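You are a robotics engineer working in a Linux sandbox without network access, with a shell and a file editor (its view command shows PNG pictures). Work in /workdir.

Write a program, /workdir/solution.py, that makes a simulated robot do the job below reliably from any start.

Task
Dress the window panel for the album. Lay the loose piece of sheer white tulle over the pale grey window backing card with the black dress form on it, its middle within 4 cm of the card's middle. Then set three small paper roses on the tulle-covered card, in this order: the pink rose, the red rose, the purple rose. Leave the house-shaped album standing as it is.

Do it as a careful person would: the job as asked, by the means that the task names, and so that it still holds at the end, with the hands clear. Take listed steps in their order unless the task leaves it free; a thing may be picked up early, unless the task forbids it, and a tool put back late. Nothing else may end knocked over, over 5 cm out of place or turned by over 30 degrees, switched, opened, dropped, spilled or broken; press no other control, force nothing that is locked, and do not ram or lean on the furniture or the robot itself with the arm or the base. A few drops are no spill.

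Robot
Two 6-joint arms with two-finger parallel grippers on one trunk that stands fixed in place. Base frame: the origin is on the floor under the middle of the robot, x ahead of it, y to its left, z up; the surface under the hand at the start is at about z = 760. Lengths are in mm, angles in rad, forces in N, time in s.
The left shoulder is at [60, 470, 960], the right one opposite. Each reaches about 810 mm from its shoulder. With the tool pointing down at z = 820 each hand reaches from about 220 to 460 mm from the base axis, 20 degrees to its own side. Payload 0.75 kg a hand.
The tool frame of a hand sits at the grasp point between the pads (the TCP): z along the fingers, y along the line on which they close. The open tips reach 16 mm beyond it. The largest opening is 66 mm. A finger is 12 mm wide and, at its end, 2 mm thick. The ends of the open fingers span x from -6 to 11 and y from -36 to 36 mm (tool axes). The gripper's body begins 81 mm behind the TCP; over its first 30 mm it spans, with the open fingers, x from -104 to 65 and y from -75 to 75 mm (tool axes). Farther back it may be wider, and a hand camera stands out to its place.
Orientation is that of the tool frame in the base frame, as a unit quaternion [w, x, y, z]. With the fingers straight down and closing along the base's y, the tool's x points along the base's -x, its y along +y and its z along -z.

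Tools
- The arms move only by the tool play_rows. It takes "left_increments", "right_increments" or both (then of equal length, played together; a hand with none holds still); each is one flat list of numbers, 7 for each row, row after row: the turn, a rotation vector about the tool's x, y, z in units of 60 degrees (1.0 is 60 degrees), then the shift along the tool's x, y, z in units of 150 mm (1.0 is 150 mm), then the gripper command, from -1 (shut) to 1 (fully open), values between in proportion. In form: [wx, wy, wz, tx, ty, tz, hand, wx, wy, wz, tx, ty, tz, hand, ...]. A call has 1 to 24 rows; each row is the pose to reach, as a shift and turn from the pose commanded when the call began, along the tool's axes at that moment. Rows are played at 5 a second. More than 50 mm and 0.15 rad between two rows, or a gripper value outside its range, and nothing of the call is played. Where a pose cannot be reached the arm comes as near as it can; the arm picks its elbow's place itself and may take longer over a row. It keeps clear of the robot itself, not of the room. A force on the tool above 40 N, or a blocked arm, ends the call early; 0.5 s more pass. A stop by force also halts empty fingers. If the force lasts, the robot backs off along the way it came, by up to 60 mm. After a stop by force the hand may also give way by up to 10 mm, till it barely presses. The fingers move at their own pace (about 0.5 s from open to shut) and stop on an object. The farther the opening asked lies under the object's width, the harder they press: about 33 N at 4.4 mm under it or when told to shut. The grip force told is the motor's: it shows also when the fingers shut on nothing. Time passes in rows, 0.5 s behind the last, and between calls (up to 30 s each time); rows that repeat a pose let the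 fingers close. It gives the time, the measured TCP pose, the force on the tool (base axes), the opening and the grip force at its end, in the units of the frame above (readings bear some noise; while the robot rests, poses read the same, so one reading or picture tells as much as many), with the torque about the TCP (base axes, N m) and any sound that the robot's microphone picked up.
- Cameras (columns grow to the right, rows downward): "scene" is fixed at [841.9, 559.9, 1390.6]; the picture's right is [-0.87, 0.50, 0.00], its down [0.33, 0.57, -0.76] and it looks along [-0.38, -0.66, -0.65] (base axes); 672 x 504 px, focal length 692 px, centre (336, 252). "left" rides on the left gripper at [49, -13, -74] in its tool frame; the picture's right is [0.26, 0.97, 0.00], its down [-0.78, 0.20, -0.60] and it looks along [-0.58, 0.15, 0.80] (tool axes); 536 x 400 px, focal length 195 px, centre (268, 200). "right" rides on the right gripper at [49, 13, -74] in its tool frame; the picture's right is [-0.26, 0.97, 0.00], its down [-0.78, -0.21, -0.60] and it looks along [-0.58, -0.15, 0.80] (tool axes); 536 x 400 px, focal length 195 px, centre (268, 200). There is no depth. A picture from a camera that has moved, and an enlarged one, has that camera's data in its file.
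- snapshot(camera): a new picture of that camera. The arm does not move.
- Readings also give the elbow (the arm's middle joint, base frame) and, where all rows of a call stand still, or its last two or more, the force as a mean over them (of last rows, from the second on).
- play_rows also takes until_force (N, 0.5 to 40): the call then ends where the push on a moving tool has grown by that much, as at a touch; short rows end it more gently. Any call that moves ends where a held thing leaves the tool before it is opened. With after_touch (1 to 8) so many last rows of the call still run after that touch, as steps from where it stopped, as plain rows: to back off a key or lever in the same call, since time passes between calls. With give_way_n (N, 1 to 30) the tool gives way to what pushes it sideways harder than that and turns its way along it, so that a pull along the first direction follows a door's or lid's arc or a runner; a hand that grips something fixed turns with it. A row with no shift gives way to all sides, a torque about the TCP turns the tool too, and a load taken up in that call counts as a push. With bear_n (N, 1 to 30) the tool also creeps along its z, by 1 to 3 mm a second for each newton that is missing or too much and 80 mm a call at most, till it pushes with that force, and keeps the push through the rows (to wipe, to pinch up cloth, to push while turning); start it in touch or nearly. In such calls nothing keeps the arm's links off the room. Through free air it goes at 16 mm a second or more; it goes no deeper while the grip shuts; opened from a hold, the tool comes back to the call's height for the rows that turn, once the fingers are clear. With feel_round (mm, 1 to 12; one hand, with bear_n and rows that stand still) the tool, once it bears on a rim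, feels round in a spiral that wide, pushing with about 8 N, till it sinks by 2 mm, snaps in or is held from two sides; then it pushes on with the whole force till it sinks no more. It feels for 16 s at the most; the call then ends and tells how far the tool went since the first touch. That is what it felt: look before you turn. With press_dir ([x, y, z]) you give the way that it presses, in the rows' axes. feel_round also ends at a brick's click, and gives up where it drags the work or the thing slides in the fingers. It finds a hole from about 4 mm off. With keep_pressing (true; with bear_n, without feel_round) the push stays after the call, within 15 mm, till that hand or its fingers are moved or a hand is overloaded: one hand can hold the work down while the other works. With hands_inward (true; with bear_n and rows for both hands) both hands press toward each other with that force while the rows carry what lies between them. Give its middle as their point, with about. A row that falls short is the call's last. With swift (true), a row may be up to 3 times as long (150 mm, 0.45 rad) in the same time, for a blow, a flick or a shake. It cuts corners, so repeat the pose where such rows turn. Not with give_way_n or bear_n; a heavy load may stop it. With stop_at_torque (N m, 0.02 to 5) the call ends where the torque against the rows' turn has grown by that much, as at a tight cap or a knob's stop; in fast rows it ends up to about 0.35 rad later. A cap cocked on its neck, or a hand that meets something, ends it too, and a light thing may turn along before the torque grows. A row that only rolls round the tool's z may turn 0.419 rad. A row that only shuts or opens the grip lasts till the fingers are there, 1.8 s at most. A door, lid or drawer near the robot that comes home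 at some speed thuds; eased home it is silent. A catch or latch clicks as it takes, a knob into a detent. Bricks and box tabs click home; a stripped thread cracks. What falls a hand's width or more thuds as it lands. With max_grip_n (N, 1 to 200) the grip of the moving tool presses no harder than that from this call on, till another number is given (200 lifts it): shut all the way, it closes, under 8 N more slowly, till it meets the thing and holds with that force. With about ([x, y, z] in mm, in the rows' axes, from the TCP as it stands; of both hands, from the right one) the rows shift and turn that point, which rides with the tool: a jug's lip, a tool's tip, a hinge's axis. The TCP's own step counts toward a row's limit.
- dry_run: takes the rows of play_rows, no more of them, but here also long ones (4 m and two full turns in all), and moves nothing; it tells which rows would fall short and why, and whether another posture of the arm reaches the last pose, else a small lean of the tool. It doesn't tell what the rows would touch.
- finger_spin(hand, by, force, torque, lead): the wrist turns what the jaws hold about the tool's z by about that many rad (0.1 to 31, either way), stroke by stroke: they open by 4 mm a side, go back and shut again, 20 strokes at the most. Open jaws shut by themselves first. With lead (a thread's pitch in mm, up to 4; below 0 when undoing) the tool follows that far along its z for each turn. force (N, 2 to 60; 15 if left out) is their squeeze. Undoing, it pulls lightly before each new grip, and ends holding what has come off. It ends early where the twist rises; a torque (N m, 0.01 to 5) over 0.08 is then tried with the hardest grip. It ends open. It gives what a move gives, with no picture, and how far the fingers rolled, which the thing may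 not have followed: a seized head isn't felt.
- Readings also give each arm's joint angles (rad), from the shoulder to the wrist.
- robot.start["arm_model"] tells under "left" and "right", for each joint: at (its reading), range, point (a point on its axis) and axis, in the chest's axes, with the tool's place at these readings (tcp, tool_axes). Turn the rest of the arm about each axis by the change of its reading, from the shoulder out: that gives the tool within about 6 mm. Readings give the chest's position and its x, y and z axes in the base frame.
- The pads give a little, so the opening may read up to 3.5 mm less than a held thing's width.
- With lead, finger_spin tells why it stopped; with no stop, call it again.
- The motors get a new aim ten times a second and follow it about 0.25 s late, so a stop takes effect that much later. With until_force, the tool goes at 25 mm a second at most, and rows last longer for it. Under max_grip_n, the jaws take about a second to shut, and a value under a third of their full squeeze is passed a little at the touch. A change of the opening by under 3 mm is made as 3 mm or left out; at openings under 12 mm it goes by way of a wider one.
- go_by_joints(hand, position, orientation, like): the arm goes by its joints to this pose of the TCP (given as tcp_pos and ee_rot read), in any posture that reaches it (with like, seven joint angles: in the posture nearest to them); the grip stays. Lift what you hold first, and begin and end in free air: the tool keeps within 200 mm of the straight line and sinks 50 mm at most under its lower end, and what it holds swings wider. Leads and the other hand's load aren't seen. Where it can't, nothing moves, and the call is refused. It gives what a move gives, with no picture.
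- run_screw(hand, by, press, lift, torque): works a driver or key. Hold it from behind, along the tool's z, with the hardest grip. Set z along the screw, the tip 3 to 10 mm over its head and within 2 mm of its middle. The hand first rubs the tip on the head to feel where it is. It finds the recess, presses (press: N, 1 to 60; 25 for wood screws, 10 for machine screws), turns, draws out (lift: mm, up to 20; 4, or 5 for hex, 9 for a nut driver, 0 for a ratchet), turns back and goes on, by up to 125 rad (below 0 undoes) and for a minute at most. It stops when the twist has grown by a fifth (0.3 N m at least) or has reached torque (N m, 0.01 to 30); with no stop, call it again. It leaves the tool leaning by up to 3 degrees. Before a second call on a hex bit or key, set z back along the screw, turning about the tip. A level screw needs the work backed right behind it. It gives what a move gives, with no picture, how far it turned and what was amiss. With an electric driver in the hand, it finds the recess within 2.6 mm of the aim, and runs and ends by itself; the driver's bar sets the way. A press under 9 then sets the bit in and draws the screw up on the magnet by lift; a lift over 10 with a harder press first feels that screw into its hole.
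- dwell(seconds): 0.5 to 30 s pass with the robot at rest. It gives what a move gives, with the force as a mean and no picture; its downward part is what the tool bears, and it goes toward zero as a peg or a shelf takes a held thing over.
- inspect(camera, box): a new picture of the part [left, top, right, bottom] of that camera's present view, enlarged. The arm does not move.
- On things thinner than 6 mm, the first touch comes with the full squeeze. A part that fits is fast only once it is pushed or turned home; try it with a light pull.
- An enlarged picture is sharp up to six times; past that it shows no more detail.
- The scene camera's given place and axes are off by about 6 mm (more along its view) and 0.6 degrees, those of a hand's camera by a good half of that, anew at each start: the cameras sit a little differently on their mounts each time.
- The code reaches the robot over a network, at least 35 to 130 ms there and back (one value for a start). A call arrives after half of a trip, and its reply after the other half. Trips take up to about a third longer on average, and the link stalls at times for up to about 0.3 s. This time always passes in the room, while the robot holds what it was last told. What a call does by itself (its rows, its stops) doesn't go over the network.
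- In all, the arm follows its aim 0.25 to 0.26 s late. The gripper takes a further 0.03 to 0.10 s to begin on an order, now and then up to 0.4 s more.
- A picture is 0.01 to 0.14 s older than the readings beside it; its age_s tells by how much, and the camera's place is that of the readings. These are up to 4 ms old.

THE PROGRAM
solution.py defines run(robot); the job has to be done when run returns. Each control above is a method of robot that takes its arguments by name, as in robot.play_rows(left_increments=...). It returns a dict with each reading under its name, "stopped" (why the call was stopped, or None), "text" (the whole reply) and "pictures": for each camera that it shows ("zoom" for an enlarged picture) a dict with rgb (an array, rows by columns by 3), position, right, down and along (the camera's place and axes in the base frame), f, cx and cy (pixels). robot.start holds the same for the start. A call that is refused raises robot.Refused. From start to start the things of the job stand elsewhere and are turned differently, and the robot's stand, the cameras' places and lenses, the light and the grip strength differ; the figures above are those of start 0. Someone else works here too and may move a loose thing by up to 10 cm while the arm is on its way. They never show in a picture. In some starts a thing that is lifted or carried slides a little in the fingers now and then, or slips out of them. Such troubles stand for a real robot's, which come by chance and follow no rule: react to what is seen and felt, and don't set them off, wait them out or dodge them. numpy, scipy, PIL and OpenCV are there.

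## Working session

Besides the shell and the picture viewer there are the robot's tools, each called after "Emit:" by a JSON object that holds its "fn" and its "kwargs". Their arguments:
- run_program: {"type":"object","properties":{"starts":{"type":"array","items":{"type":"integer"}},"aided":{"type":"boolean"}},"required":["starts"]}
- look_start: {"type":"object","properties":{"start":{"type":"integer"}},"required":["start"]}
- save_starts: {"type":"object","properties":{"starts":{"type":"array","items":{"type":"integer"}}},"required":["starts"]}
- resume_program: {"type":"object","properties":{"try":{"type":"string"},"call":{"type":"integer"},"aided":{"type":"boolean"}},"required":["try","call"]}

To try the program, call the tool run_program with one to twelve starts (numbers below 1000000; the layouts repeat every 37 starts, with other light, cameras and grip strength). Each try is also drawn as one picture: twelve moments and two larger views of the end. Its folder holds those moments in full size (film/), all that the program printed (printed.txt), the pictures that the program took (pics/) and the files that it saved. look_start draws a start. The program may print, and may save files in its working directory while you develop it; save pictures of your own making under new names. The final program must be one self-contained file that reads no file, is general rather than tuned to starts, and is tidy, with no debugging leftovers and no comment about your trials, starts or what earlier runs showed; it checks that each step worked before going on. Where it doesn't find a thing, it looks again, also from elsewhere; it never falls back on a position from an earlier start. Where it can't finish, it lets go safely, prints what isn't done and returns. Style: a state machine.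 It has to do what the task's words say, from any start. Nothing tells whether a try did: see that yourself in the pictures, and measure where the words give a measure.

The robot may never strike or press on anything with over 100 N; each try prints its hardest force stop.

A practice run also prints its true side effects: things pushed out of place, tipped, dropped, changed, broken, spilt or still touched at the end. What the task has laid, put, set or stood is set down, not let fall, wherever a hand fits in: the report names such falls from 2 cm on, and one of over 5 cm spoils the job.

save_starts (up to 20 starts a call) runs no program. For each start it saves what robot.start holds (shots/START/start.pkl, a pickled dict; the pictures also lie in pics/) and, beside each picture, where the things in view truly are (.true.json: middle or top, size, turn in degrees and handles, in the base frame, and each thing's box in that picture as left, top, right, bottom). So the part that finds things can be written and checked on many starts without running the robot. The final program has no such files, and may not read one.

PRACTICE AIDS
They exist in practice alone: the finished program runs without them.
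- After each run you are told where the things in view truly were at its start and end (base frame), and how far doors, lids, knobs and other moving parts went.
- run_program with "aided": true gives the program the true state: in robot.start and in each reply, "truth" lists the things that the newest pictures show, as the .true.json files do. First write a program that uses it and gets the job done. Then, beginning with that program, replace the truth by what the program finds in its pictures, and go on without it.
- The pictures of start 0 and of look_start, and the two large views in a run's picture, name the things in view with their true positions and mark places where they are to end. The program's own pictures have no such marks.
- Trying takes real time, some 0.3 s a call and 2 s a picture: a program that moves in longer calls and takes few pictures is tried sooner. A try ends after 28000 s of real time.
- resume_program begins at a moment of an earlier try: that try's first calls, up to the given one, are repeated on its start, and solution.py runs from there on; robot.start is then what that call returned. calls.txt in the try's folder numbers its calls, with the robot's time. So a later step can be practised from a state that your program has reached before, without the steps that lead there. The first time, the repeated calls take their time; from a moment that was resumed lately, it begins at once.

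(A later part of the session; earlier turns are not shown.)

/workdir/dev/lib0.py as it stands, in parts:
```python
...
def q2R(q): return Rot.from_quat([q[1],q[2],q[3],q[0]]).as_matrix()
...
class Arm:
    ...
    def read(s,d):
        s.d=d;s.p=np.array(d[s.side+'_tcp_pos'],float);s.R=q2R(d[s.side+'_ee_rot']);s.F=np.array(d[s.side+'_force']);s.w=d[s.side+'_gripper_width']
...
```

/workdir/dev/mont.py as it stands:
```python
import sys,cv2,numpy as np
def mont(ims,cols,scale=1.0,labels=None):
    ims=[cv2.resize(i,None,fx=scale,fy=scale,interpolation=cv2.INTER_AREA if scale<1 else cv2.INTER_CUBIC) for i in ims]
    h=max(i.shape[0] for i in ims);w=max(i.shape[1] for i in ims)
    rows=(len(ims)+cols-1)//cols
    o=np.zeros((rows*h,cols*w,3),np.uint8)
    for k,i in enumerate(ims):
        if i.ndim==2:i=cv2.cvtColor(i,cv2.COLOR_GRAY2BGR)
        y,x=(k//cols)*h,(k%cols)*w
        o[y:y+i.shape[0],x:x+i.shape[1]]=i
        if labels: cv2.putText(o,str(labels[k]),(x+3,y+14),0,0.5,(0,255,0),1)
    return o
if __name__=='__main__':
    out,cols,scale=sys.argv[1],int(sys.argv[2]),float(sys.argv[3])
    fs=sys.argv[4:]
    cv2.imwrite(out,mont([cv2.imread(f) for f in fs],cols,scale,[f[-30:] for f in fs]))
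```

Emit:
{"fn": "run_program", "kwargs": {"starts": [0,37], "aided": true}}

```text
start 0: the program ran to its end; ended at 106 s after 104 calls; force stops 0; side effects: none; picture: runs/005_start0/film.png
truly, at the start (base frame, mm): tulle piece middle [304.0, 17.0, 763.0], its own corners [[258.0, 71.0, 760.0], [266.0, -36.0, 760.0], [348.0, -36.0, 760.0], [340.0, 71.0, 760.0]], 100% lying open; window backing top [467.0, 22.0, 763.0], turned -92.0 degrees; paper rose middle [415.0, 207.0, 764.0], turned 115.0 degrees; paper rose middle [546.0, 249.0, 764.0], turned 24.0 degrees; paper rose middle [457.0, 311.0, 764.0], turned -127.0 degrees; mini album middle [611.0, -225.0, 866.0], turned -86.0 degrees; large tulle bow middle [570.0, -175.0, 956.0], its own corners [[566.0, -233.0, 946.0], [568.0, -162.0, 978.0], [565.0, -146.0, 923.0], [573.0, -121.0, 932.0]], 31% lying open; window backing middle [467.0, 22.0, 762.0], turned -90.0 degrees; large tulle bow knot middle [579.0, -179.0, 954.0], turned to -0.1 degrees (shut 0.0, open 188.0); small tulle bow middle [566.0, -265.0, 969.0], its own corners [[558.0, -241.0, 995.0], [560.0, -262.0, 999.0], [558.0, -286.0, 994.0], [559.0, -231.0, 987.0]], 23% lying open; small tulle bow knot middle [570.0, -266.0, 954.0], turned to -0.0 degrees (shut 0.0, open 188.0); album cover middle [558.0, -220.0, 860.0], turned to 24.8 degrees (shut 0.0, open 255.0); striped album page middle [590.0, -219.0, 847.0], turned to 8.5 degrees (shut 0.0, open 255.0); flowered album page middle [595.0, -223.0, 850.0], turned to 9.6 degrees (shut 0.0, open 255.0); craft mat top [527.0, -68.0, 761.0], turned -90.0 degrees; dotted album page middle [613.0, -224.0, 850.0], turned to 2.7 degrees (shut 0.0, open 255.0)
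truly, at the end (base frame, mm): tulle piece middle [304.0, 17.0, 763.0], its own corners [[258.0, 71.0, 760.0], [266.0, -36.0, 760.0], [348.0, -36.0, 760.0], [340.0, 71.0, 760.0]], 100% lying open; paper rose middle [502.0, 237.0, 764.0], turned 123.0 degrees; paper rose middle [546.0, 249.0, 764.0], turned 24.0 degrees; paper rose middle [457.0, 311.0, 764.0], turned -127.0 degrees; mini album middle [611.0, -225.0, 866.0], turned -86.0 degrees; card tag middle [758.0, 230.0, 761.0], turned -92.0 degrees; card tag middle [762.0, 155.0, 761.0], turned -87.0 degrees; card tag middle [763.0, 306.0, 761.0], turned -86.0 degrees; window backing middle [467.0, 22.0, 762.0], turned -90.0 degrees; large tulle bow middle [570.0, -175.0, 956.0], its own corners [[566.0, -233.0, 946.0], [568.0, -162.0, 978.0], [565.0, -146.0, 923.0], [573.0, -121.0, 932.0]], 31% lying open; large tulle bow knot middle [579.0, -179.0, 954.0], turned to -0.1 degrees (shut 0.0, open 188.0); small tulle bow middle [566.0, -265.0, 969.0], its own corners [[558.0, -241.0, 995.0], [560.0, -262.0, 999.0], [558.0, -286.0, 994.0], [559.0, -231.0, 987.0]], 23% lying open; small tulle bow knot middle [570.0, -266.0, 954.0], turned to -0.0 degrees (shut 0.0, open 188.0); album cover middle [558.0, -220.0, 860.0], turned to 24.8 degrees (shut 0.0, open 255.0); craft mat top [527.0, -68.0, 761.0], turned -90.0 degrees; striped album page middle [590.0, -219.0, 847.0], turned to 8.5 degrees (shut 0.0, open 255.0)
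truly, parts that move: large tulle bow knot turns from 0 (shut) to 188 (open) degrees: -0.1 at the start, -0.1 to -0.1 on the way, -0.1 at the end; small tulle bow knot turns from 0 (shut) to 188 (open) degrees: -0 at the start, -0 to -0 on the way, -0 at the end; album cover turns from 0 (shut) to 255 (open) degrees: 24.8 at the start, 24.8 to 24.8 on the way, 24.8 at the end; striped album page turns from 0 (shut) to 255 (open) degrees: 8.5 at the start, 8.5 to 8.5 on the way, 8.5 at the end; flowered album page turns from 0 (shut) to 255 (open) degrees: 9.6 at the start, 9.6 to 9.6 on the way, 9.6 at the end; dotted album page turns from 0 (shut) to 255 (open) degrees: 2.7 at the start, 2.7 to 2.7 on the way, 2.7 at the end
.2 cmd=[330. 280. 830.] err=[ 2.5 -2.2  7.3] rot=[-0.66 -0.76 -0.08] F=[ 1.9 -2.   7.3] w=66.0 gf=0.1 stop=None
go t=85.2 cmd=[330. 280. 830.] err=[ 2.3 -2.1  7. ] rot=[-0.51 -0.69 -0.07] F=[ 1.9 -2.2  7.7] w=66.0 gf=0.0 stop=None
go t=86.3 cmd=[325.64 278.05 843.05] err=[-0.54  0.35 -4.05] rot=[0.21 0.65 0.09] F=[ 9.1 -5.9 -8.2] w=66.0 gf=0.0 stop=None
go t=87.3 cmd=[331.74 273.25 822.77] err=[-2.04  1.25  3.83] rot=[-0.17 -0.07 -0.04] F=[-7.   6.1  4.6] w=66.0 gf=0.1 stop=None
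go t=88.3 cmd=[340.87 272.32 819.49] err=[-3.77  0.68  2.91] rot=[-0.12  0.03 -0.15] F=[-11.2   7.    4.3] w=66.0 gf=0.0 stop=None
go t=89.4 cmd=[324.07 282.41 831.51] err=[ 1.13 -1.41 -2.81] rot=[ 0.04  0.46 -0.17] F=[10.3 -9.2 -8.3] w=66.0 gf=0.1 stop=None
go t=91.4 cmd=[330. 280. 860.] err=[-3.7  0.3 -4.7] rot=[0.09 0.84 0.12] F=[ 1.4 -2.3 -9.1] w=66.0 gf=0.1 stop=None
go t=92.4 cmd=[330. 280. 830.] err=[ 2.5 -3.   7.3] rot=[-0.85 -0.87 -0.1 ] F=[ 2.4 -0.6  7.1] w=66.0 gf=0.0 stop=None
go t=93.4 cmd=[330. 280. 830.] err=[ 2.3 -2.8  7.1] rot=[-0.93 -0.8  -0.12] F=[ 2.4 -0.6  7.3] w=66.0 gf=0.2 stop=None
go t=94.5 cmd=[338.67 281.69 824.08] err=[-3.77 -0.69  3.62] rot=[-0.66 -0.12 -0.18] F=[-11.4   3.1   5.2] w=66.0 gf=0.1 stop=None
go t=95.5 cmd=[327.56 288.91 833.54] err=[ 0.54 -1.81 -3.24] rot=[-0.28  0.36 -0.03] F=[11.9 -5.8 -9.3] w=66.0 gf=0.0 stop=None
go t=96.6 cmd=[342.85 276.34 831.47] err=[-1.45  0.26  3.23] rot=[-0.49 -0.37  0.14] F=[-10.9   6.4   3. ] w=66.0 gf=0.0 stop=None
go t=97.6 cmd=[332.63 289.75 820.07] err=[ 2.67 -3.55  6.93] rot=[-0.84 -0.91 -0.26] F=[ 2.6 -1.6  7.1] w=66.0 gf=0.1 stop=None
go t=100.0 cmd=[560. 230. 860.] err=[-2.7 -1.7  2.2] rot=[-0.62  0.01 -0.26] F=[-20.3   6.8   0.2] w=66.0 gf=0.0 stop=None
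go t=101.0 cmd=[560. 230. 830.] err=[ 1.  -2.7  8.1] rot=[-0.77 -0.59 -0.22] F=[ 4.6 -1.2  6.6] w=66.0 gf=0.1 stop=None
go t=102.0 cmd=[560. 230. 830.] err=[ 0.8 -2.5  7.6] rot=[-0.65 -0.41 -0.25] F=[ 4.6 -2.1  5.4] w=66.0 gf=0.0 stop=None
go t=103.1 cmd=[557.38 241.48 817.21] err=[ 0.82 -3.18  7.79] rot=[-0.77 -0.59 -0.22] F=[ 3.2 -2.1  5.1] w=66.0 gf=0.0 stop=None
go t=104.1 cmd=[569.04 227.63 839.23] err=[-1.94  0.97  3.27] rot=[-0.62 -0.09  0.02] F=[-19.9   7.1   1. ] w=66.0 gf=0.1 stop=None
go t=105.3 cmd=[546.28 226.22 818.2 ] err=[-1.38  0.68 -6.9 ] rot=[-0.2   0.9  -0.02] F=[13.8 -3.9 -3. ] w=66.0 gf=0.0 stop=None
go t=106.4 cmd=[564.27 223.67 835.67] err=[-2.67 -1.77  1.93] rot=[-0.2  -0.01 -0.32] F=[-18.1   5.4   1. ] w=66.0 gf=0.1 stop=None

start 37: the program ran to its end; ended at 107 s after 104 calls; force stops 0; side effects: none; picture: runs/005_start37/film.png
truly, at the start (base frame, mm): tulle piece middle [304.0, 17.0, 763.0], its own corners [[258.0, 71.0, 760.0], [266.0, -36.0, 760.0], [348.0, -36.0, 760.0], [340.0, 71.0, 760.0]], 100% lying open; window backing top [467.0, 22.0, 763.0], turned -92.0 degrees; paper rose middle [415.0, 207.0, 764.0], turned 115.0 degrees; paper rose middle [546.0, 249.0, 764.0], turned 24.0 degrees; paper rose middle [457.0, 311.0, 764.0], turned -127.0 degrees; mini album middle [611.0, -225.0, 866.0], turned -86.0 degrees; large tulle bow middle [570.0, -175.0, 956.0], its own corners [[566.0, -233.0, 946.0], [568.0, -162.0, 978.0], [565.0, -146.0, 923.0], [573.0, -121.0, 932.0]], 31% lying open; large tulle bow knot middle [579.0, -179.0, 954.0], turned to -0.1 degrees (shut 0.0, open 188.0); small tulle bow middle [566.0, -265.0, 969.0], its own corners [[558.0, -241.0, 995.0], [560.0, -262.0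, 999.0], [558.0, -286.0, 994.0], [559.0, -231.0, 987.0]], 23% lying open; small tulle bow knot middle [570.0, -266.0, 954.0], turned to -0.0 degrees (shut 0.0, open 188.0); window backing middle [467.0, 22.0, 762.0], turned -90.0 degrees; album cover middle [558.0, -220.0, 860.0], turned to 24.8 degrees (shut 0.0, open 255.0); striped album page middle [590.0, -219.0, 847.0], turned to 8.5 degrees (shut 0.0, open 255.0); flowered album page middle [595.0, -223.0, 850.0], turned to 9.6 degrees (shut 0.0, open 255.0); craft mat top [527.0, -68.0, 761.0], turned -90.0 degrees; dotted album page middle [613.0, -224.0, 850.0], turned to 2.7 degrees (shut 0.0, open 255.0)
truly, at the end (base frame, mm): tulle piece middle [304.0, 17.0, 763.0], its own corners [[258.0, 71.0, 760.0], [266.0, -36.0, 760.0], [348.0, -36.0, 760.0], [340.0, 71.0, 760.0]], 100% lying open; window backing top [467.0, 22.0, 763.0], turned -92.0 degrees; paper rose middle [415.0, 207.0, 764.0], turned 115.0 degrees; paper rose middle [505.0, 302.0, 764.0], turned 25.0 degrees; paper rose middle [457.0, 311.0, 764.0], turned -127.0 degrees; mini album middle [611.0, -225.0, 866.0], turned -86.0 degrees; card tag middle [758.0, 230.0, 761.0], turned -92.0 degrees; card tag middle [762.0, 155.0, 761.0], turned -87.0 degrees; card tag middle [763.0, 306.0, 761.0], turned -86.0 degrees; window backing middle [467.0, 22.0, 762.0], turned -90.0 degrees; large tulle bow middle [570.0, -175.0, 956.0], its own corners [[566.0, -233.0, 946.0], [568.0, -162.0, 978.0], [565.0, -146.0, 923.0], [573.0, -121.0, 932.0]], 31% lying open; large tulle bow knot middle [579.0, -179.0, 954.0], turned to -0.1 degrees (shut 0.0, open 188.0); small tulle bow middle [566.0, -265.0, 969.0], its own corners [[558.0, -241.0, 995.0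], [560.0, -262.0, 999.0], [558.0, -286.0, 994.0], [559.0, -231.0, 987.0]], 23% lying open; small tulle bow knot middle [570.0, -266.0, 954.0], turned to -0.0 degrees (shut 0.0, open 188.0); album cover middle [558.0, -220.0, 860.0], turned to 24.8 degrees (shut 0.0, open 255.0); craft mat top [527.0, -68.0, 761.0], turned -90.0 degrees
truly, parts that move: large tulle bow knot turns from 0 (shut) to 188 (open) degrees: -0.1 at the start, -0.1 to -0.1 on the way, -0.1 at the end; small tulle bow knot turns from 0 (shut) to 188 (open) degrees: -0 at the start, -0 to -0 on the way, -0 at the end; album cover turns from 0 (shut) to 255 (open) degrees: 24.8 at the start, 24.8 to 24.8 on the way, 24.8 at the end; striped album page turns from 0 (shut) to 255 (open) degrees: 8.5 at the start, 8.5 to 8.5 on the way, 8.5 at the end; flowered album page turns from 0 (shut) to 255 (open) degrees: 9.6 at the start, 9.6 to 9.6 on the way, 9.6 at the end; dotted album page turns from 0 (shut) to 255 (open) degrees: 2.7 at the start, 2.7 to 2.7 on the way, 2.7 at the end
cmd=[330. 280. 830.] err=[ 4.  -2.4  7.3] rot=[-0.65 -0.99  0.19] F=[ 2.6 -1.3  7.5] w=65.9 gf=0.0 stop=None
go t=86.1 cmd=[330. 280. 830.] err=[ 3.8 -2.6  6.7] rot=[-0.75 -0.97  0.04] F=[ 2.9 -0.5  7.2] w=65.9 gf=0.0 stop=None
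go t=87.3 cmd=[325.64 278.05 843.05] err=[ 0.76 -0.75 -4.95] rot=[0.13 0.44 0.1 ] F=[10.7 -7.1 -7.4] w=65.9 gf=0.0 stop=None
go t=88.3 cmd=[331.74 273.25 822.77] err=[-0.54  0.65  3.33] rot=[-0.29 -0.39  0.08] F=[-6.9  6.1  5.2] w=65.9 gf=0.0 stop=None
go t=89.3 cmd=[340.87 272.32 819.49] err=[-2.77  0.58  2.11] rot=[-0.21 -0.18 -0.04] F=[-10.    6.3   4.4] w=65.9 gf=0.0 stop=None
go t=90.3 cmd=[324.07 282.41 831.51] err=[ 2.13 -0.91 -4.61] rot=[ 0.09  0.32 -0.05] F=[11.7 -7.7 -7.9] w=65.9 gf=0.0 stop=None
go t=92.3 cmd=[330. 280. 860.] err=[-3.5  0.5 -5.7] rot=[ 0.16  0.89 -0.05] F=[-0.5 -2.2 -9.6] w=65.9 gf=0.1 stop=None
go t=93.3 cmd=[330. 280. 830.] err=[ 3.4 -3.   6.7] rot=[-1.   -0.89 -0.1 ] F=[ 3.4 -2.3  8.1] w=65.9 gf=0.0 stop=None
go t=94.4 cmd=[330. 280. 830.] err=[ 2.9 -2.6  6. ] rot=[-0.93 -0.8  -0.12] F=[ 1.3 -0.4  7.2] w=65.9 gf=0.0 stop=None
go t=95.5 cmd=[338.67 281.69 824.08] err=[-2.77 -0.99  2.42] rot=[-0.59 -0.18 -0.08] F=[-10.5   3.8   4.8] w=65.9 gf=0.0 stop=None
go t=96.5 cmd=[327.56 288.91 833.54] err=[ 0.64 -2.01 -3.54] rot=[-0.38  0.41 -0.12] F=[11.  -6.1 -8.7] w=65.9 gf=0.0 stop=None
go t=97.5 cmd=[342.85 276.34 831.47] err=[-1.15  0.76  3.03] rot=[-0.64 -0.55  0.17] F=[-11.1   5.6   1.9] w=65.9 gf=0.0 stop=None
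go t=98.5 cmd=[332.63 289.75 820.07] err=[ 4.47 -3.95  7.43] rot=[-1.   -0.92 -0.26] F=[ 3.  -1.9  6.2] w=65.9 gf=0.1 stop=None
go t=101.0 cmd=[560. 230. 860.] err=[-3.6 -2.2  1.4] rot=[-0.37 -0.02 -0.24] F=[-19.7   5.6   0.1] w=65.9 gf=0.0 stop=None
go t=102.0 cmd=[560. 230. 830.] err=[ 0.8 -3.2  6.4] rot=[-0.55 -0.47 -0.23] F=[ 3.9 -1.5  5.8] w=65.9 gf=0.0 stop=None
go t=103.0 cmd=[560. 230. 830.] err=[ 0.6 -3.   6. ] rot=[-0.65 -0.41 -0.25] F=[ 2.7 -1.8  5.9] w=65.9 gf=0.0 stop=None
go t=104.1 cmd=[557.38 241.48 817.21] err=[ 0.62 -3.78  6.69] rot=[-0.53 -0.49 -0.32] F=[ 4.3 -0.7  6.2] w=65.9 gf=0.1 stop=None
go t=105.2 cmd=[569.04 227.63 839.23] err=[-2.64 -0.23  0.97] rot=[-0.45 -0.08 -0.07] F=[-21.1   6.8   1. ] w=65.9 gf=0.1 stop=None
go t=106.4 cmd=[546.28 226.22 818.2 ] err=[-0.68 -0.32 -7.5 ] rot=[-0.07  1.08 -0.05] F=[16.5 -5.1 -2.1] w=65.9 gf=0.1 stop=None
go t=107.4 cmd=[564.27 223.67 835.67] err=[-3.47 -2.07 -0.87] rot=[-0.43  0.29 -0.31] F=[-19.5   5.7  -0.2] w=65.9 gf=0.0 stop=None
```

```bash
cd /workdir; cat > dev/an1.py <<'E'
import sys; sys.path.insert(0,'dev')
from lib0 import *
class Kin:
    def __init__(s,m,chest):
        ix=[0,1,3,4,5,6]; s.ix=ix
        s.q0=np.array(m['at'])[ix];s.pt=np.array(m['point'])[ix]+chest;s.ax=np.array(m['axis'])[ix];s.ax/=np.linalg.norm(s.ax,axis=1)[:,None]
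        s.p0=np.array(m['tcp'])+chest;s.R0=Rot.from_matrix(np.array(m['tool_axes']).T).as_matrix()
    def fk(s,q):
        R=np.eye(3);t=np.zeros(3);A=[];P=[]
        for a,c,d in zip(s.ax,s.pt,q-s.q0):
            A.append(R@a);P.append(R@c+t)
            r=Rot.from_rotvec(a*d).as_matrix();t=t+R@(c-r@c);R=R@r
        p=R@s.p0+t;A=np.array(A);P=np.array(P)
        return p,R@s.R0,np.vstack([np.cross(A,p-P).T,A.T])
    def ik(s,p,R,q):
        q=q.copy()
        for i in range(20):
            a,b,J=s.fk(q);q+=np.linalg.solve(J,np.r_[p-a,Rot.from_matrix(R@b.T).as_rotvec()])
        return q
if __name__=='__main__':
  for run in ['005_start0','005_start37']:
    L=pickle.load(open(f'runs/{run}/log.pkl','rb'))
    K=Kin(L[0]['arm_model']['left'],np.array([0,0,960.]))
    D=[];T=[];E=[]
    for i,e in enumerate(L):
        if e['tag']=='pic':continue
        q=np.array(e['left_joint angles'])[K.ix];p,R,J=K.fk(q)
        qc=K.ik(e['cp'],e['cR'],q); qm=K.ik(np.array(e['left_tcp_pos']),q2R(e['left_ee_rot']),q)
        tau=J.T@np.r_[np.array(e['left_force'])/1000,e['left_torque']]
        E.append(p-e['left_tcp_pos']);D.append((qm-qc)*1000);T.append(tau)
        if run.endswith('t0') and i<36: print(e['tag'].ljust(6),q,((qm-qc)*1000).round(0),tau)
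    D=np.array(D);T=np.array(T);print('fk err',np.abs(E).max(0))
    print('lag pct',np.percentile(D,[5,25,50,75,95],axis=0).round(1))
    for j in range(6):
        c=np.polyfit(D[:,j]/1000,T[:,j],1);print(j,c,np.std(T[:,j]-np.polyval(c,D[:,j]/1000)))
E
python3 dev/an1.py; python3 dev/mont.py dev/m1.png 5 0.7 runs/005_start37/pics/*_left.png
```

```text
start  [0.76 0.35 1.49 0.   1.32 0.75] [0. 0. 0. 0. 0. 0.] [ 0.09  0.01 -0.06  0.01 -0.04 -0.02]
far    [0.91 0.35 1.54 0.   1.26 0.22] [-2.  4. -5. -2.  3.  9.] [-0.41 -1.76 -3.56 -0.1  -1.53  0.04]
down   [ 0.91  0.36  1.59 -0.    1.18  0.22] [ -2. -15.  -6.  -1.   7.   8.] [-0.15 -2.45 -2.34  0.05 -0.33  0.03]
rest   [ 0.91  0.36  1.59 -0.    1.18  0.22] [ -2. -14.  -6.  -0.   8.   7.] [-0.51 -2.82 -2.51 -0.06 -0.31  0.09]
small  [ 0.92  0.41  1.59 -0.    1.15  0.22] [ -2. -12.  10.  -1.   5.   5.] [-0.27  1.42  5.98  0.01  3.91  0.06]
small  [ 0.93  0.34  1.64 -0.    1.18  0.23] [ -1.  25. -10.  -1.   2.   2.] [-0.38 -0.4  -5.68 -0.1  -4.07 -0.02]
small  [ 0.9   0.35  1.62 -0.    1.18  0.21] [  5. -12.  10.  -3.   6.  10.] [0.01 1.34 5.48 0.13 3.54 0.1 ]
small  [ 0.88  0.39  1.62 -0.    1.14  0.19] [  3. -12.   6.  -2.   7.   8.] [0.37 0.53 4.24 0.26 3.01 0.08]
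far    [ 1.07  0.65  1.26 -0.01  1.23  0.04] [ -1. -12.  11.  -7.  -1.  10.] [-0.29  2.18  6.8  -0.12  4.34  0.02]
down   [ 1.07  0.69  1.28 -0.01  1.16  0.04] [ -1. -12.  -4.  -6.   3.   6.] [-0.31 -2.94 -2.93 -0.   -0.88  0.05]
rest   [ 1.07  0.69  1.28 -0.01  1.16  0.04] [ -1. -13.  -0.  -6.   0.   6.] [-0.35 -2.92 -2.55  0.03 -0.59  0.08]
small  [ 1.07  0.74  1.18 -0.01  1.22  0.03] [  3. -16.  18.  -6.  -8.   7.] [0.4  2.36 6.74 0.25 4.39 0.07]
small  [ 1.08  0.69  1.35 -0.01  1.13  0.04] [-1. 31. -6. -7.  2.  2.] [-0.21 -0.63 -6.56  0.03 -4.58  0.05]
small  [ 1.09  0.71  1.31 -0.01  1.13  0.04] [ -2. -13.  12.  -6.  -1.  -1.] [-0.44  1.8   6.13 -0.07  4.17 -0.  ]
small  [ 1.09  0.7   1.32 -0.01  1.14  0.04] [-3. 32. -5. -7. -7. -2.] [-0.15 -0.34 -6.39  0.   -5.07  0.  ]
far    [ 1.09  0.46  1.72 -0.04  0.56  0.06] [  4.  29.  -8. -15.   7.   5.] [ 0.52  0.68 -4.62  0.11 -2.65  0.04]
down   [ 1.09  0.48  1.74 -0.05  0.48  0.07] [  3. -14.  -6. -15.   9.   9.] [-0.02 -3.4  -3.24  0.05 -0.94  0.07]
rest   [ 1.09  0.48  1.74 -0.05  0.47  0.07] [  4. -14.  -2. -17.   5.  13.] [ 0.06 -3.17 -3.01  0.05 -0.86  0.07]
small  [ 1.08  0.48  1.73 -0.05  0.51  0.07] [  4.   1.  15. -20.  -2.  17.] [ 0.37  3.02  4.87  0.03  1.94 -0.05]
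small  [ 1.05  0.48  1.73 -0.02  0.49  0.02] [  4. -11.  -3. -19.   5.  18.] [ 0.44 -2.59 -2.32 -0.02 -0.6  -0.06]
small  [ 1.07  0.51  1.73 -0.04  0.46  0.06] [  0. -12.   3. -21.   6.  19.] [-0.85 -1.64  0.94 -0.04  1.05  0.09]
small  [ 1.07  0.51  1.73 -0.04  0.46  0.05] [  2.   5.  -6. -20.  -0.  18.] [ 0.56 -0.85 -3.21  0.01 -1.83 -0.05]
far    [ 1.18  0.5   1.66 -0.42  0.7   0.93] [-2. 30. 11. -8. -4. -1.] [-0.58  4.1   2.81  0.33  0.35  0.03]
down   [ 1.18  0.52  1.67 -0.46  0.64  0.98] [ -1. -12.  -6.  -9.   5.   3.] [-0.23 -3.19 -2.81 -0.31 -0.53  0.07]
rest   [ 1.18  0.52  1.67 -0.46  0.64  0.98] [ -1. -12.  -4. -10.   3.   4.] [-0.28 -3.14 -2.65 -0.34 -0.46  0.05]
small  [ 1.17  0.51  1.71 -0.45  0.64  0.97] [  4.  29.  -7. -12.  -1.   7.] [ 1.34  1.01 -4.79 -0.29 -3.4  -0.05]
small  [ 1.18  0.52  1.71 -0.47  0.62  1.  ] [ -2. -13.  12.  -7.   2.  -1.] [-1.38  0.51  4.96  0.38  3.12  0.07]
small  [ 1.18  0.54  1.66 -0.46  0.63  0.98] [  1. -12.  14. -14.  -5.   7.] [-0.86  0.98  5.37  0.4   2.75 -0.01]
small  [ 1.16  0.54  1.63 -0.44  0.65  0.94] [  4. -12.  12. -16.  -3.  13.] [-0.95  0.89  5.3   0.33  2.8  -0.05]
far    [ 1.23  0.56  1.48 -0.5   0.99  1.49] [  0. -11.  13.  -9.  -3.   4.] [-1.91  1.18  5.44  0.54  3.29 -0.01]
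down   [ 1.23  0.62  1.49 -0.53  0.94  1.53] [  0. -11.  -5.  -8.   4.   3.] [ 0.08 -2.51 -2.11 -0.3  -0.28  0.06]
rest   [ 1.23  0.62  1.49 -0.53  0.94  1.53] [  0. -11.  -3.  -8.   3.   3.] [ 0.24 -2.66 -1.98 -0.27 -0.13  0.06]
fk err [0.68 0.67 0.8 ]
lag pct [[ -2.3 -17.6  -9.3 -16.5  -5.4 -11.3]
 [ -1.  -13.6  -5.9  -8.5  -0.5  -2.4]
 [  0.8 -11.4  -3.1  -3.4   3.2   2.6]
 [  3.2  14.4   9.8   3.    6.7   6.8]
 [  4.3  31.3  15.2  13.5   9.9  12.7]]
0 [103.8  -0.1] 0.5950047353076633
1 [62.19 -0.26] 1.9310090738664047
2 [447.36  -0.71] 1.528854680009854
3 [-0.89  0.02] 0.24618443108365123
4 [-140.66    0.43] 2.2541458718356875
5 [0.87 0.  ] 0.056740282903780734
fk err [0.82 0.84 0.84]
lag pct [[ -3.  -15.6 -14.  -12.5  -6.4 -14.3]
 [ -1.1 -12.5  -7.9  -6.6  -0.7  -3. ]
 [  0.2  -9.   -4.5  -3.1   3.3   0.5]
 [  1.9  19.4   7.2   3.2   8.    4.8]
 [  4.1  32.6  14.1  16.8  14.    8.7]]
0 [123.83   0.  ] 0.5526754375052169
1 [59.1  -0.33] 1.994179503817469
2 [397.55   0.31] 1.8312897892981845
3 [-2.11  0.02] 0.260421064070169
4 [-96.35   0.41] 2.2562860904906974
5 [ 0.45 -0.  ] 0.05707892337123488
```

View /workdir/dev/m1.png

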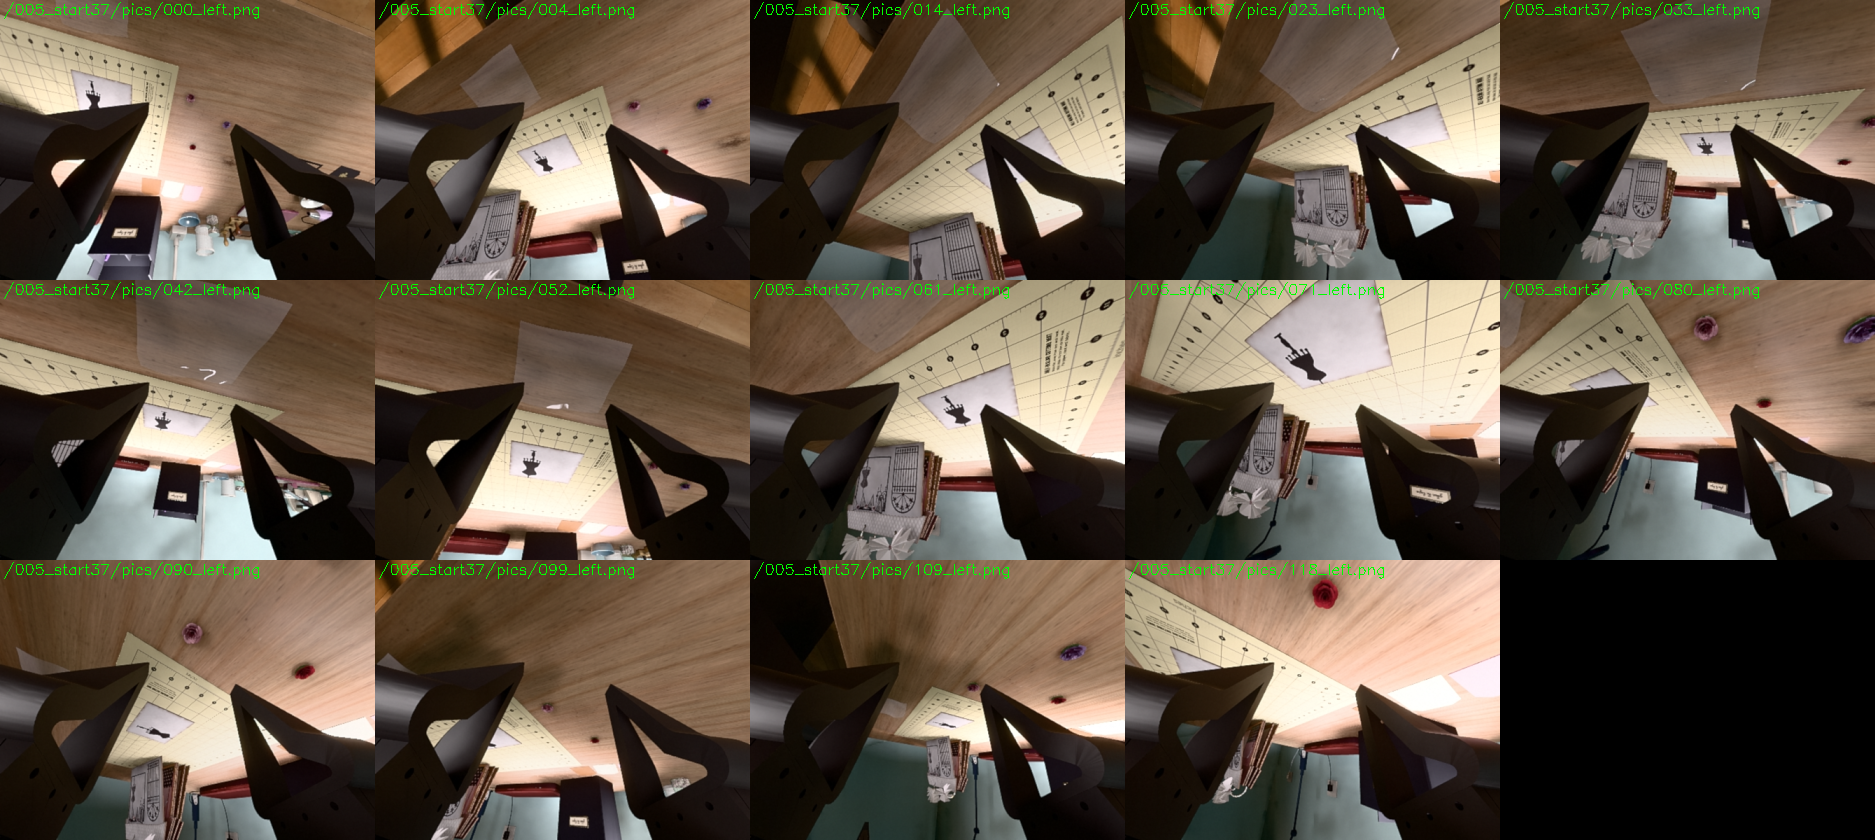

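```bash
cd /workdir; cat > dev/an2.py <<'E'
import sys; sys.path.insert(0,'dev')
from an1 import *
import cv2, scipy
from scipy.optimize import least_squares
def camR(c): return np.array([c['right'],c['down'],c['along']]).T
def rays(c,uv):
    uv=np.asarray(uv,float);return np.stack([(uv[...,0]+.5-c['cx'])/c['f'],(uv[...,1]+.5-c['cy'])/c['f'],np.ones(uv.shape[:-1])],-1)@camR(c).T
def level(c,yaw,box):
    g=cv2.cvtColor(c['rgb'],cv2.COLOR_RGB2GRAY)
    seg=cv2.createLineSegmentDetector(scale=1.0).detect(cv2.resize(cv2.GaussianBlur(g,(0,0),.6),None,fx=2,fy=2,interpolation=cv2.INTER_CUBIC))[0].reshape(-1,2,2)/2-.25
    ln=np.linalg.norm(seg[:,0]-seg[:,1],axis=1)
    r=rays(c,seg);m=r.mean(1);P=c['position']+m*((761-c['position'][2])/m[:,2])[:,None]
    ok=(ln>8)&(m[:,2]<0)&(P[:,0]>box[0])&(P[:,0]<box[1])&(P[:,1]>box[2])&(P[:,1]<box[3])
    n=np.cross(r[ok,0],r[ok,1]);n/=np.linalg.norm(n,axis=1)[:,None];ln=ln[ok]
    w=np.zeros(3)
    for sg in [.08,.05,.03,.02,.012,.008,.008,.008]:
        for it in range(3):
            Q=Rot.from_rotvec(w).as_matrix();nn=n@Q.T
            k=np.argmin(np.abs(nn[:,:2]),1);e=nn[np.arange(len(k)),k];J=np.cross(nn,np.eye(3)[k])
            W=np.minimum(ln,80)**1.5/(1+(e/sg)**2)**2
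            H=(J*W[:,None]).T@J+np.eye(3)*1
            w=(Rot.from_rotvec(-np.linalg.solve(H,J.T@(W*e)))*Rot.from_rotvec(w)).as_rotvec()
    return w,np.linalg.eigvalsh(H)[0],(abs(e)<.01).sum()
if __name__=='__main__':
  print(cv2.__version__,scipy.__version__)
  for run in ['005_start0','005_start37']:
    L=pickle.load(open(f'runs/{run}/log.pkl','rb'))
    for e in L:
        if 'left' not in e['pictures']: continue
        c=e['pictures']['left'];w,ev,n=level(c,0,(330,760,-350,200))
        R=q2R(e['left_ee_rot']);p=np.array(e['left_tcp_pos'])
        Q=Rot.from_rotvec(w).as_matrix()
        A=[];b=[]
        for t in e['truth']:
            if t['name'] in('paper rose','large tulle bow knot','small tulle bow knot') and 'box' in t:
                B=np.array(t['box'],float)
                if B[0]<1 or B[1]<1 or B[2]>534 or B[3]>398: continue
                r=Q@rays(c,(B[:2]+B[2:])/2-.5);r/=np.linalg.norm(r);M=(np.eye(3)-np.outer(r,r))/np.linalg.norm(t['centre']-c['position'])
                A.append(M);b.append(M@t['centre'])
        dp=None
        if len(A)>1:
            C=np.linalg.lstsq(np.vstack(A),np.hstack(b),rcond=None)[0];dp=C+Q@(p-c['position'])-p
        print(p,'base',np.degrees(w),'tool',np.degrees(R.T@w),int(ev),n,len(A),dp)
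E
python3 dev/an2.py; python3 -c "
import pickle
L=pickle.load(open('/workdir/runs/005_start0/log.pkl','rb'));print(L[4]['truth'][2])"
```

```text
4.12.0 1.16.1
[383.6 164.8 943.3] base [-1.01  0.48 -0.14] tool [1.01 0.48 0.16] 151 98 0 None
{'name': 'paper rose', 'centre': [415.0, 207.0, 764.0], 'size': [21.0, 20.0, 8.0], 'yaw': 115.0, 'tilt': 0, 'foot_top_z': [760.0, 768.0]}Traceback (most recent call last):
  File "/workdir/dev/an2.py", line 31, in <module>
    R=q2R(e['left_ee_rot']);p=np.array(e['left_tcp_pos'])
          ~^^^^^^^^^^^^^^^
KeyError: 'left_ee_rot'
```

```bash
cd /workdir; python3 - <<'E'
import re
s=open('dev/an2.py').read()
i=s.index("    for e in L:")
s=s[:i]+'''    ims=[]
    for e in L:
        if 'left_ee_rot' in e: last=e
        if 'left' not in e['pictures']: continue
        c=e['pictures']['left'];w,ev,n=level(c,0,(330,760,-350,200))
        R=q2R(last['left_ee_rot']);p=np.array(last['left_tcp_pos'])
        Q=Rot.from_rotvec(w).as_matrix()
        print(p,'base',np.degrees(w),'tool',np.degrees(R.T@w),int(ev),n,R.T@(c['position']-p))
        C=p+Q@(c['position']-p);Rc=Q@camR(c)
        X,Y=np.meshgrid(np.arange(700,200,-1.25),np.arange(350,-150,-1.25),indexing='ij');v=(np.stack([X,Y,X*0+761],-1)-C)@Rc
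        z=np.maximum(v[...,2],1);o=cv2.remap(c['rgb'][...,::-1].copy(),np.float32(c['cx']-.5+c['f']*v[...,0]/z),np.float32(c['cy']-.5+c['f']*v[...,1]/z),1)
        px=lambda x,y:(int((350-y)/1.25),int((700-x)/1.25))
        cv2.rectangle(o,px(377,152),px(677,-288),(255,0,0));cv2.rectangle(o,px(421,80),px(513,-36),(255,0,0))
        for t in e['truth']:
            if t['name']=='paper rose':cv2.circle(o,px(*t['centre'][:2]),8,(0,255,0))
        ims.append(o)
    from mont import mont
    cv2.imwrite(f'dev/{run}.png',mont(ims[:10],5,.9))
  print(L[4].keys())
'''
open('dev/an2.py','w').write(s)
E
python3 dev/an2.py
```

```text
4.12.0 1.16.1
[383.6 164.8 943.3] base [-1.01  0.48 -0.14] tool [1.01 0.48 0.16] 151 98 [ 48.54 -13.26 -73.8 ]
[331.3 119.7 907.6] base [-0.63  0.49  0.13] tool [ 0.8  -0.02 -0.14] 94 46 [ 48.01 -13.38 -74.32]
[306.2  16.3 836.7] base [-0.35  0.8   0.14] tool [ 0.86  0.1  -0.15] 674 114 [ 47.97 -12.86 -74.2 ]
[304.5  15.3 837.6] base [-0.06  0.34  0.67] tool [ 0.    0.12 -0.74] 364 69 [ 48.25 -12.86 -73.66]
[306.7  15.3 837.5] base [-1.67 -2.01 -1.63] tool [ 1.12 -2.57  1.28] 304 30 [ 48.33 -12.96 -74.11]
[306.   15.2 837.1] base [0.69 0.81 0.63] tool [-0.9   0.8  -0.28] 160 41 [ 48.33 -13.39 -73.98]
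[304.9  15.3 837.9] base [0.29 1.02 0.35] tool [-0.3   1.02 -0.35] 171 40 [ 48.49 -13.09 -74.18]
[380.4  28.2 837.8] base [-0.1   0.36  0.51] tool [ 0.13  0.18 -0.6 ] 638 112 [ 48.24 -13.06 -74.06]
[450.8  37.5 837.2] base [-0.09  0.32  0.66] tool [-0.14  0.15 -0.7 ] 1665 124 [ 47.96 -12.96 -73.77]
[421.7 196.8 838.8] base [-0.43  0.11  0.81] tool [-0.07 -0.2  -0.9 ] 197 77 [ 48.27 -13.   -74.31]
[422.3 198.4 838.3] base [-1.08  0.34  0.53] tool [ 0.58 -0.89 -0.66] 104 54 [ 48.52 -12.59 -73.96]
[332.3 277.9 837. ] base [-0.84  0.45  0.53] tool [ 0.82 -0.2  -0.7 ] 66 19 [ 48.11 -12.98 -73.9 ]
[332.3 277.2 837.1] base [-0.97 -0.13  0.84] tool [-0.34 -0.97 -0.78] 24 15 [ 48.01 -12.84 -73.72]
[560.8 227.5 837.6] base [-1.04  0.36 -0.03] tool [ 0.63 -0.86 -0.28] 268 56 [ 48.27 -12.9  -73.84]
[371.6 191.3 985.6] base [-1.34  0.85 -0.44] tool [1.34 0.85 0.46] 85 92 [ 49.45 -13.2  -74.62]
[332.3 119.2 907.3] base [-0.58  1.27 -0.1 ] tool [1.26 0.6  0.08] 98 53 [ 48.98 -13.62 -74.24]
[306.1  15.5 837.5] base [-0.29  1.   -0.08] tool [1.02 0.25 0.07] 694 117 [ 48.73 -13.87 -73.92]
[305.4  13.7 836.8] base [-0.03  0.57  0.39] tool [ 0.29  0.26 -0.57] 509 67 [ 48.76 -13.47 -74.16]
[306.8  16.  837.9] base [0.31 0.61 0.44] tool [-0.16  0.69 -0.41] 213 31 [ 48.76 -13.14 -74.31]
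[306.3  15.6 837.8] base [0.37 0.59 0.2 ] tool [-0.42  0.59 -0.03] 123 44 [ 49.11 -13.11 -74.52]
[305.5  15.3 835. ] base [-0.29  0.68 -0.13] tool [0.29 0.69 0.13] 296 51 [ 49.33 -13.29 -74.29]
[381.  27. 838.] base [-0.04  0.57  0.23] tool [ 0.32  0.38 -0.37] 490 107 [ 48.65 -13.54 -74.16]
[451.5  36.9 838.6] base [-0.09  0.49  0.4 ] tool [ 0.11  0.26 -0.57] 1468 131 [ 48.5  -13.58 -74.1 ]
[422.4 196.9 838.6] base [-0.39  0.38  0.5 ] tool [ 0.21  0.04 -0.71] 314 75 [ 48.75 -13.08 -74.58]
[423.1 197.6 837.5] base [-0.76  0.5   0.27] tool [ 0.67 -0.54 -0.41] 125 50 [ 48.48 -13.57 -73.79]
[333.8 277.4 836.7] base [-0.33  0.54  0.55] tool [ 0.48  0.2  -0.65] 17 11 [ 48.67 -13.48 -74.51]
[332.9 277.4 836. ] base [-0.65  0.09  0.64] tool [-0.1  -0.62 -0.67] 45 16 [ 48.08 -13.61 -74.1 ]
[560.6 227.  836. ] base [ 0.59  1.98 -1.97] tool [2.35 1.22 1.06] 157 55 [ 48.17 -13.72 -74.23]
dict_keys(['stopped', 'taken', 'truth', 'pictures', 'cp', 'cR', 'tag'])
```

View /workdir/dev/005_start37.png

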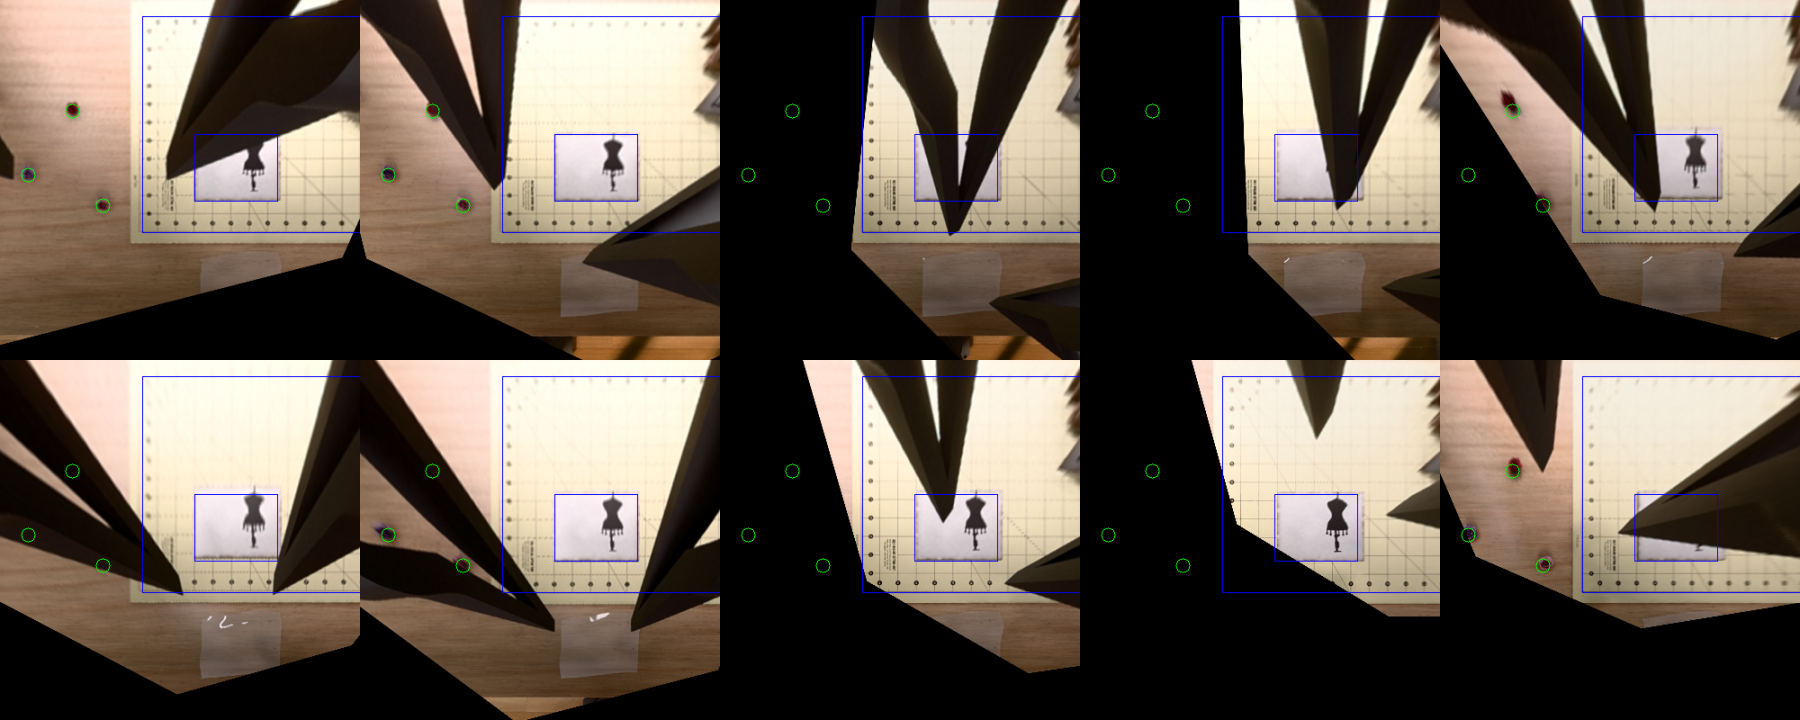

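```bash
cd /workdir; cat > dev/an3.py <<'E'
from an2 import *
for s in list(range(37)):
    if s in(2,7,14,32):continue
    d=pickle.load(open(f'shots/{s}/start.pkl','rb'));o=[]
    for h in('left','right'):
        c=d['pictures'][h];w,ev,n=level(c,0,(330,760,-350,200));R=q2R(d[h+'_ee_rot']);p=np.array(d[h+'_tcp_pos'])
        o.append(f"{np.degrees(w).round(1)} {int(ev)} {(R.T@(c['position']-p)).round(0)} {(R.T@c['along']).round(2)} f{c['f']:.0f}" if h=='left' else f"{np.degrees(w).round(1)} {int(ev)}")
    print(s,*o)
E
python3 dev/an3.py
```

```text
0 [-1.   0.5 -0.1] 151 [ 49. -13. -74.] [-0.58  0.15  0.8 ] f195 [-3.7 -0.9  2.2] 48
1 [-1.8  2.8  4.7] 73 [ 49. -14. -74.] [-0.58  0.15  0.8 ] f195 [-2.3  1.5  1.1] 34
3 [0.9 0.5 1.5] 149 [ 49. -13. -74.] [-0.58  0.15  0.8 ] f195 [ 0.7  0.9 -4.8] 79
4 [-3.1  1.5  0.2] 77 [ 49. -13. -74.] [-0.58  0.15  0.8 ] f195 [-1.7  1.7  1.1] 106
5 [ 0.2 -0.1  0.8] 175 [ 48. -13. -74.] [-0.58  0.15  0.8 ] f195 [-2.  -2.4  0.6] 53
6 [-1.3  0.5  1. ] 90 [ 48. -14. -74.] [-0.58  0.15  0.8 ] f195 [ 1.3  2.2 -0.5] 149
8 [ 0.4  0.6 -1. ] 56 [ 48. -13. -74.] [-0.58  0.15  0.8 ] f195 [-2.5  1.5  0.2] 24
9 [ -0.6 -17.    0.3] 98 [ 48. -13. -74.] [-0.58  0.15  0.8 ] f195 [-0.8 -1.2  0.7] 70
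10 [ 2.8 -3.2  1.1] 38 [ 48. -14. -74.] [-0.58  0.15  0.8 ] f195 [-1.6  0.2  3. ] 39
11 [-4.5  1.   1.3] 107 [ 48. -13. -74.] [-0.58  0.15  0.8 ] f195 [ 2.2 -2.1  0.1] 31
12 [ 6.   1.2 -4. ] 81 [ 48. -13. -74.] [-0.58  0.15  0.8 ] f195 [-3.7 -2.5 -1.1] 305
13 [-1.  -1.5 -1. ] 46 [ 48. -13. -74.] [-0.58  0.15  0.8 ] f195 [-3.3 -0.9  1.8] 26
15 [-0.7 -0.5 -5.5] 153 [ 48. -13. -74.] [-0.58  0.15  0.8 ] f195 [-1.2  3.9  1.7] 41
16 [ 6.4  0.3 -0.7] 50 [ 48. -13. -74.] [-0.58  0.15  0.8 ] f195 [16.4  1.1  5.5] 56
17 [-3.1 -0.1 -0.2] 382 [ 48. -14. -74.] [-0.58  0.16  0.8 ] f195 [ 1.   2.4 -1.4] 184
18 [-1.5 -5.1 -2.5] 50 [ 48. -13. -74.] [-0.58  0.15  0.8 ] f195 [ 3.4  3.1 -5. ] 13
19 [-0.3 -0.5  2.2] 146 [ 49. -13. -74.] [-0.58  0.15  0.8 ] f195 [-3.5 -3.1  3.1] 267
20 [-2.5  1.8 -0.3] 28 [ 49. -12. -74.] [-0.58  0.15  0.8 ] f195 [1.  1.7 1.9] 19
21 [-5.3  2.   0.8] 100 [ 48. -12. -75.] [-0.58  0.15  0.8 ] f195 [ 0.2  1.2 -2.5] 80
22 [ 1.6 -3.   1.1] 8 [ 49. -12. -74.] [-0.58  0.15  0.8 ] f195 [ 2.3 -0.4 -3.8] 192
23 [-0.  -1.1 -2.1] 62 [ 49. -13. -74.] [-0.58  0.15  0.8 ] f195 [-0.1 -0.4  3.6] 56
24 [-1.5 -0.7  1. ] 76 [ 48. -13. -74.] [-0.58  0.15  0.8 ] f195 [ 0.2 -2.6  3.3] 55
25 [ 0.5 -6.   3.2] 11 [ 49. -13. -74.] [-0.58  0.15  0.8 ] f195 [ 5.9 -7.9  1.4] 35
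26 [-1.1 -0.1 -0.6] 17 [ 48. -12. -75.] [-0.57  0.15  0.8 ] f195 [ 0.9  2.4 -0.2] 32
27 [-2.4  1.7  1. ] 95 [ 49. -13. -74.] [-0.58  0.15  0.8 ] f195 [ 0.1 -2.8 -0.6] 119
28 [-0.5 -1.2 -1.9] 101 [ 49. -14. -74.] [-0.58  0.15  0.8 ] f195 [ 0.1 -1.7  0.9] 91
29 [-5.1  1.6  1.7] 80 [ 49. -13. -74.] [-0.58  0.15  0.8 ] f195 [ 1.  -0.9  1.6] 80
30 [-4.4  0.9  3.8] 18 [ 48. -13. -74.] [-0.58  0.15  0.8 ] f195 [-1.7 -0.9 -2.8] 92
31 [  0.1 -15.2   0.2] 16 [ 48. -14. -74.] [-0.58  0.15  0.8 ] f195 [3.1 4.7 0.7] 23
33 [-1.3 -0.4 -1.2] 8 [ 49. -13. -74.] [-0.58  0.15  0.8 ] f195 [-15.4   2.7  -2.1] 45
34 [-1.8  1.4 -1.6] 79 [ 49. -13. -74.] [-0.58  0.15  0.8 ] f195 [-10.5   3.2  -2.4] 285
35 [-1.1 -1.3  1.6] 29 [ 48. -13. -74.] [-0.58  0.15  0.8 ] f195 [ 2.8  1.1 -0.4] 36
36 [-1.7 -0.8  4.4] 97 [ 48. -13. -74.] [-0.58  0.15  0.8 ] f195 [-1.8 -3.5  3.4] 16
```

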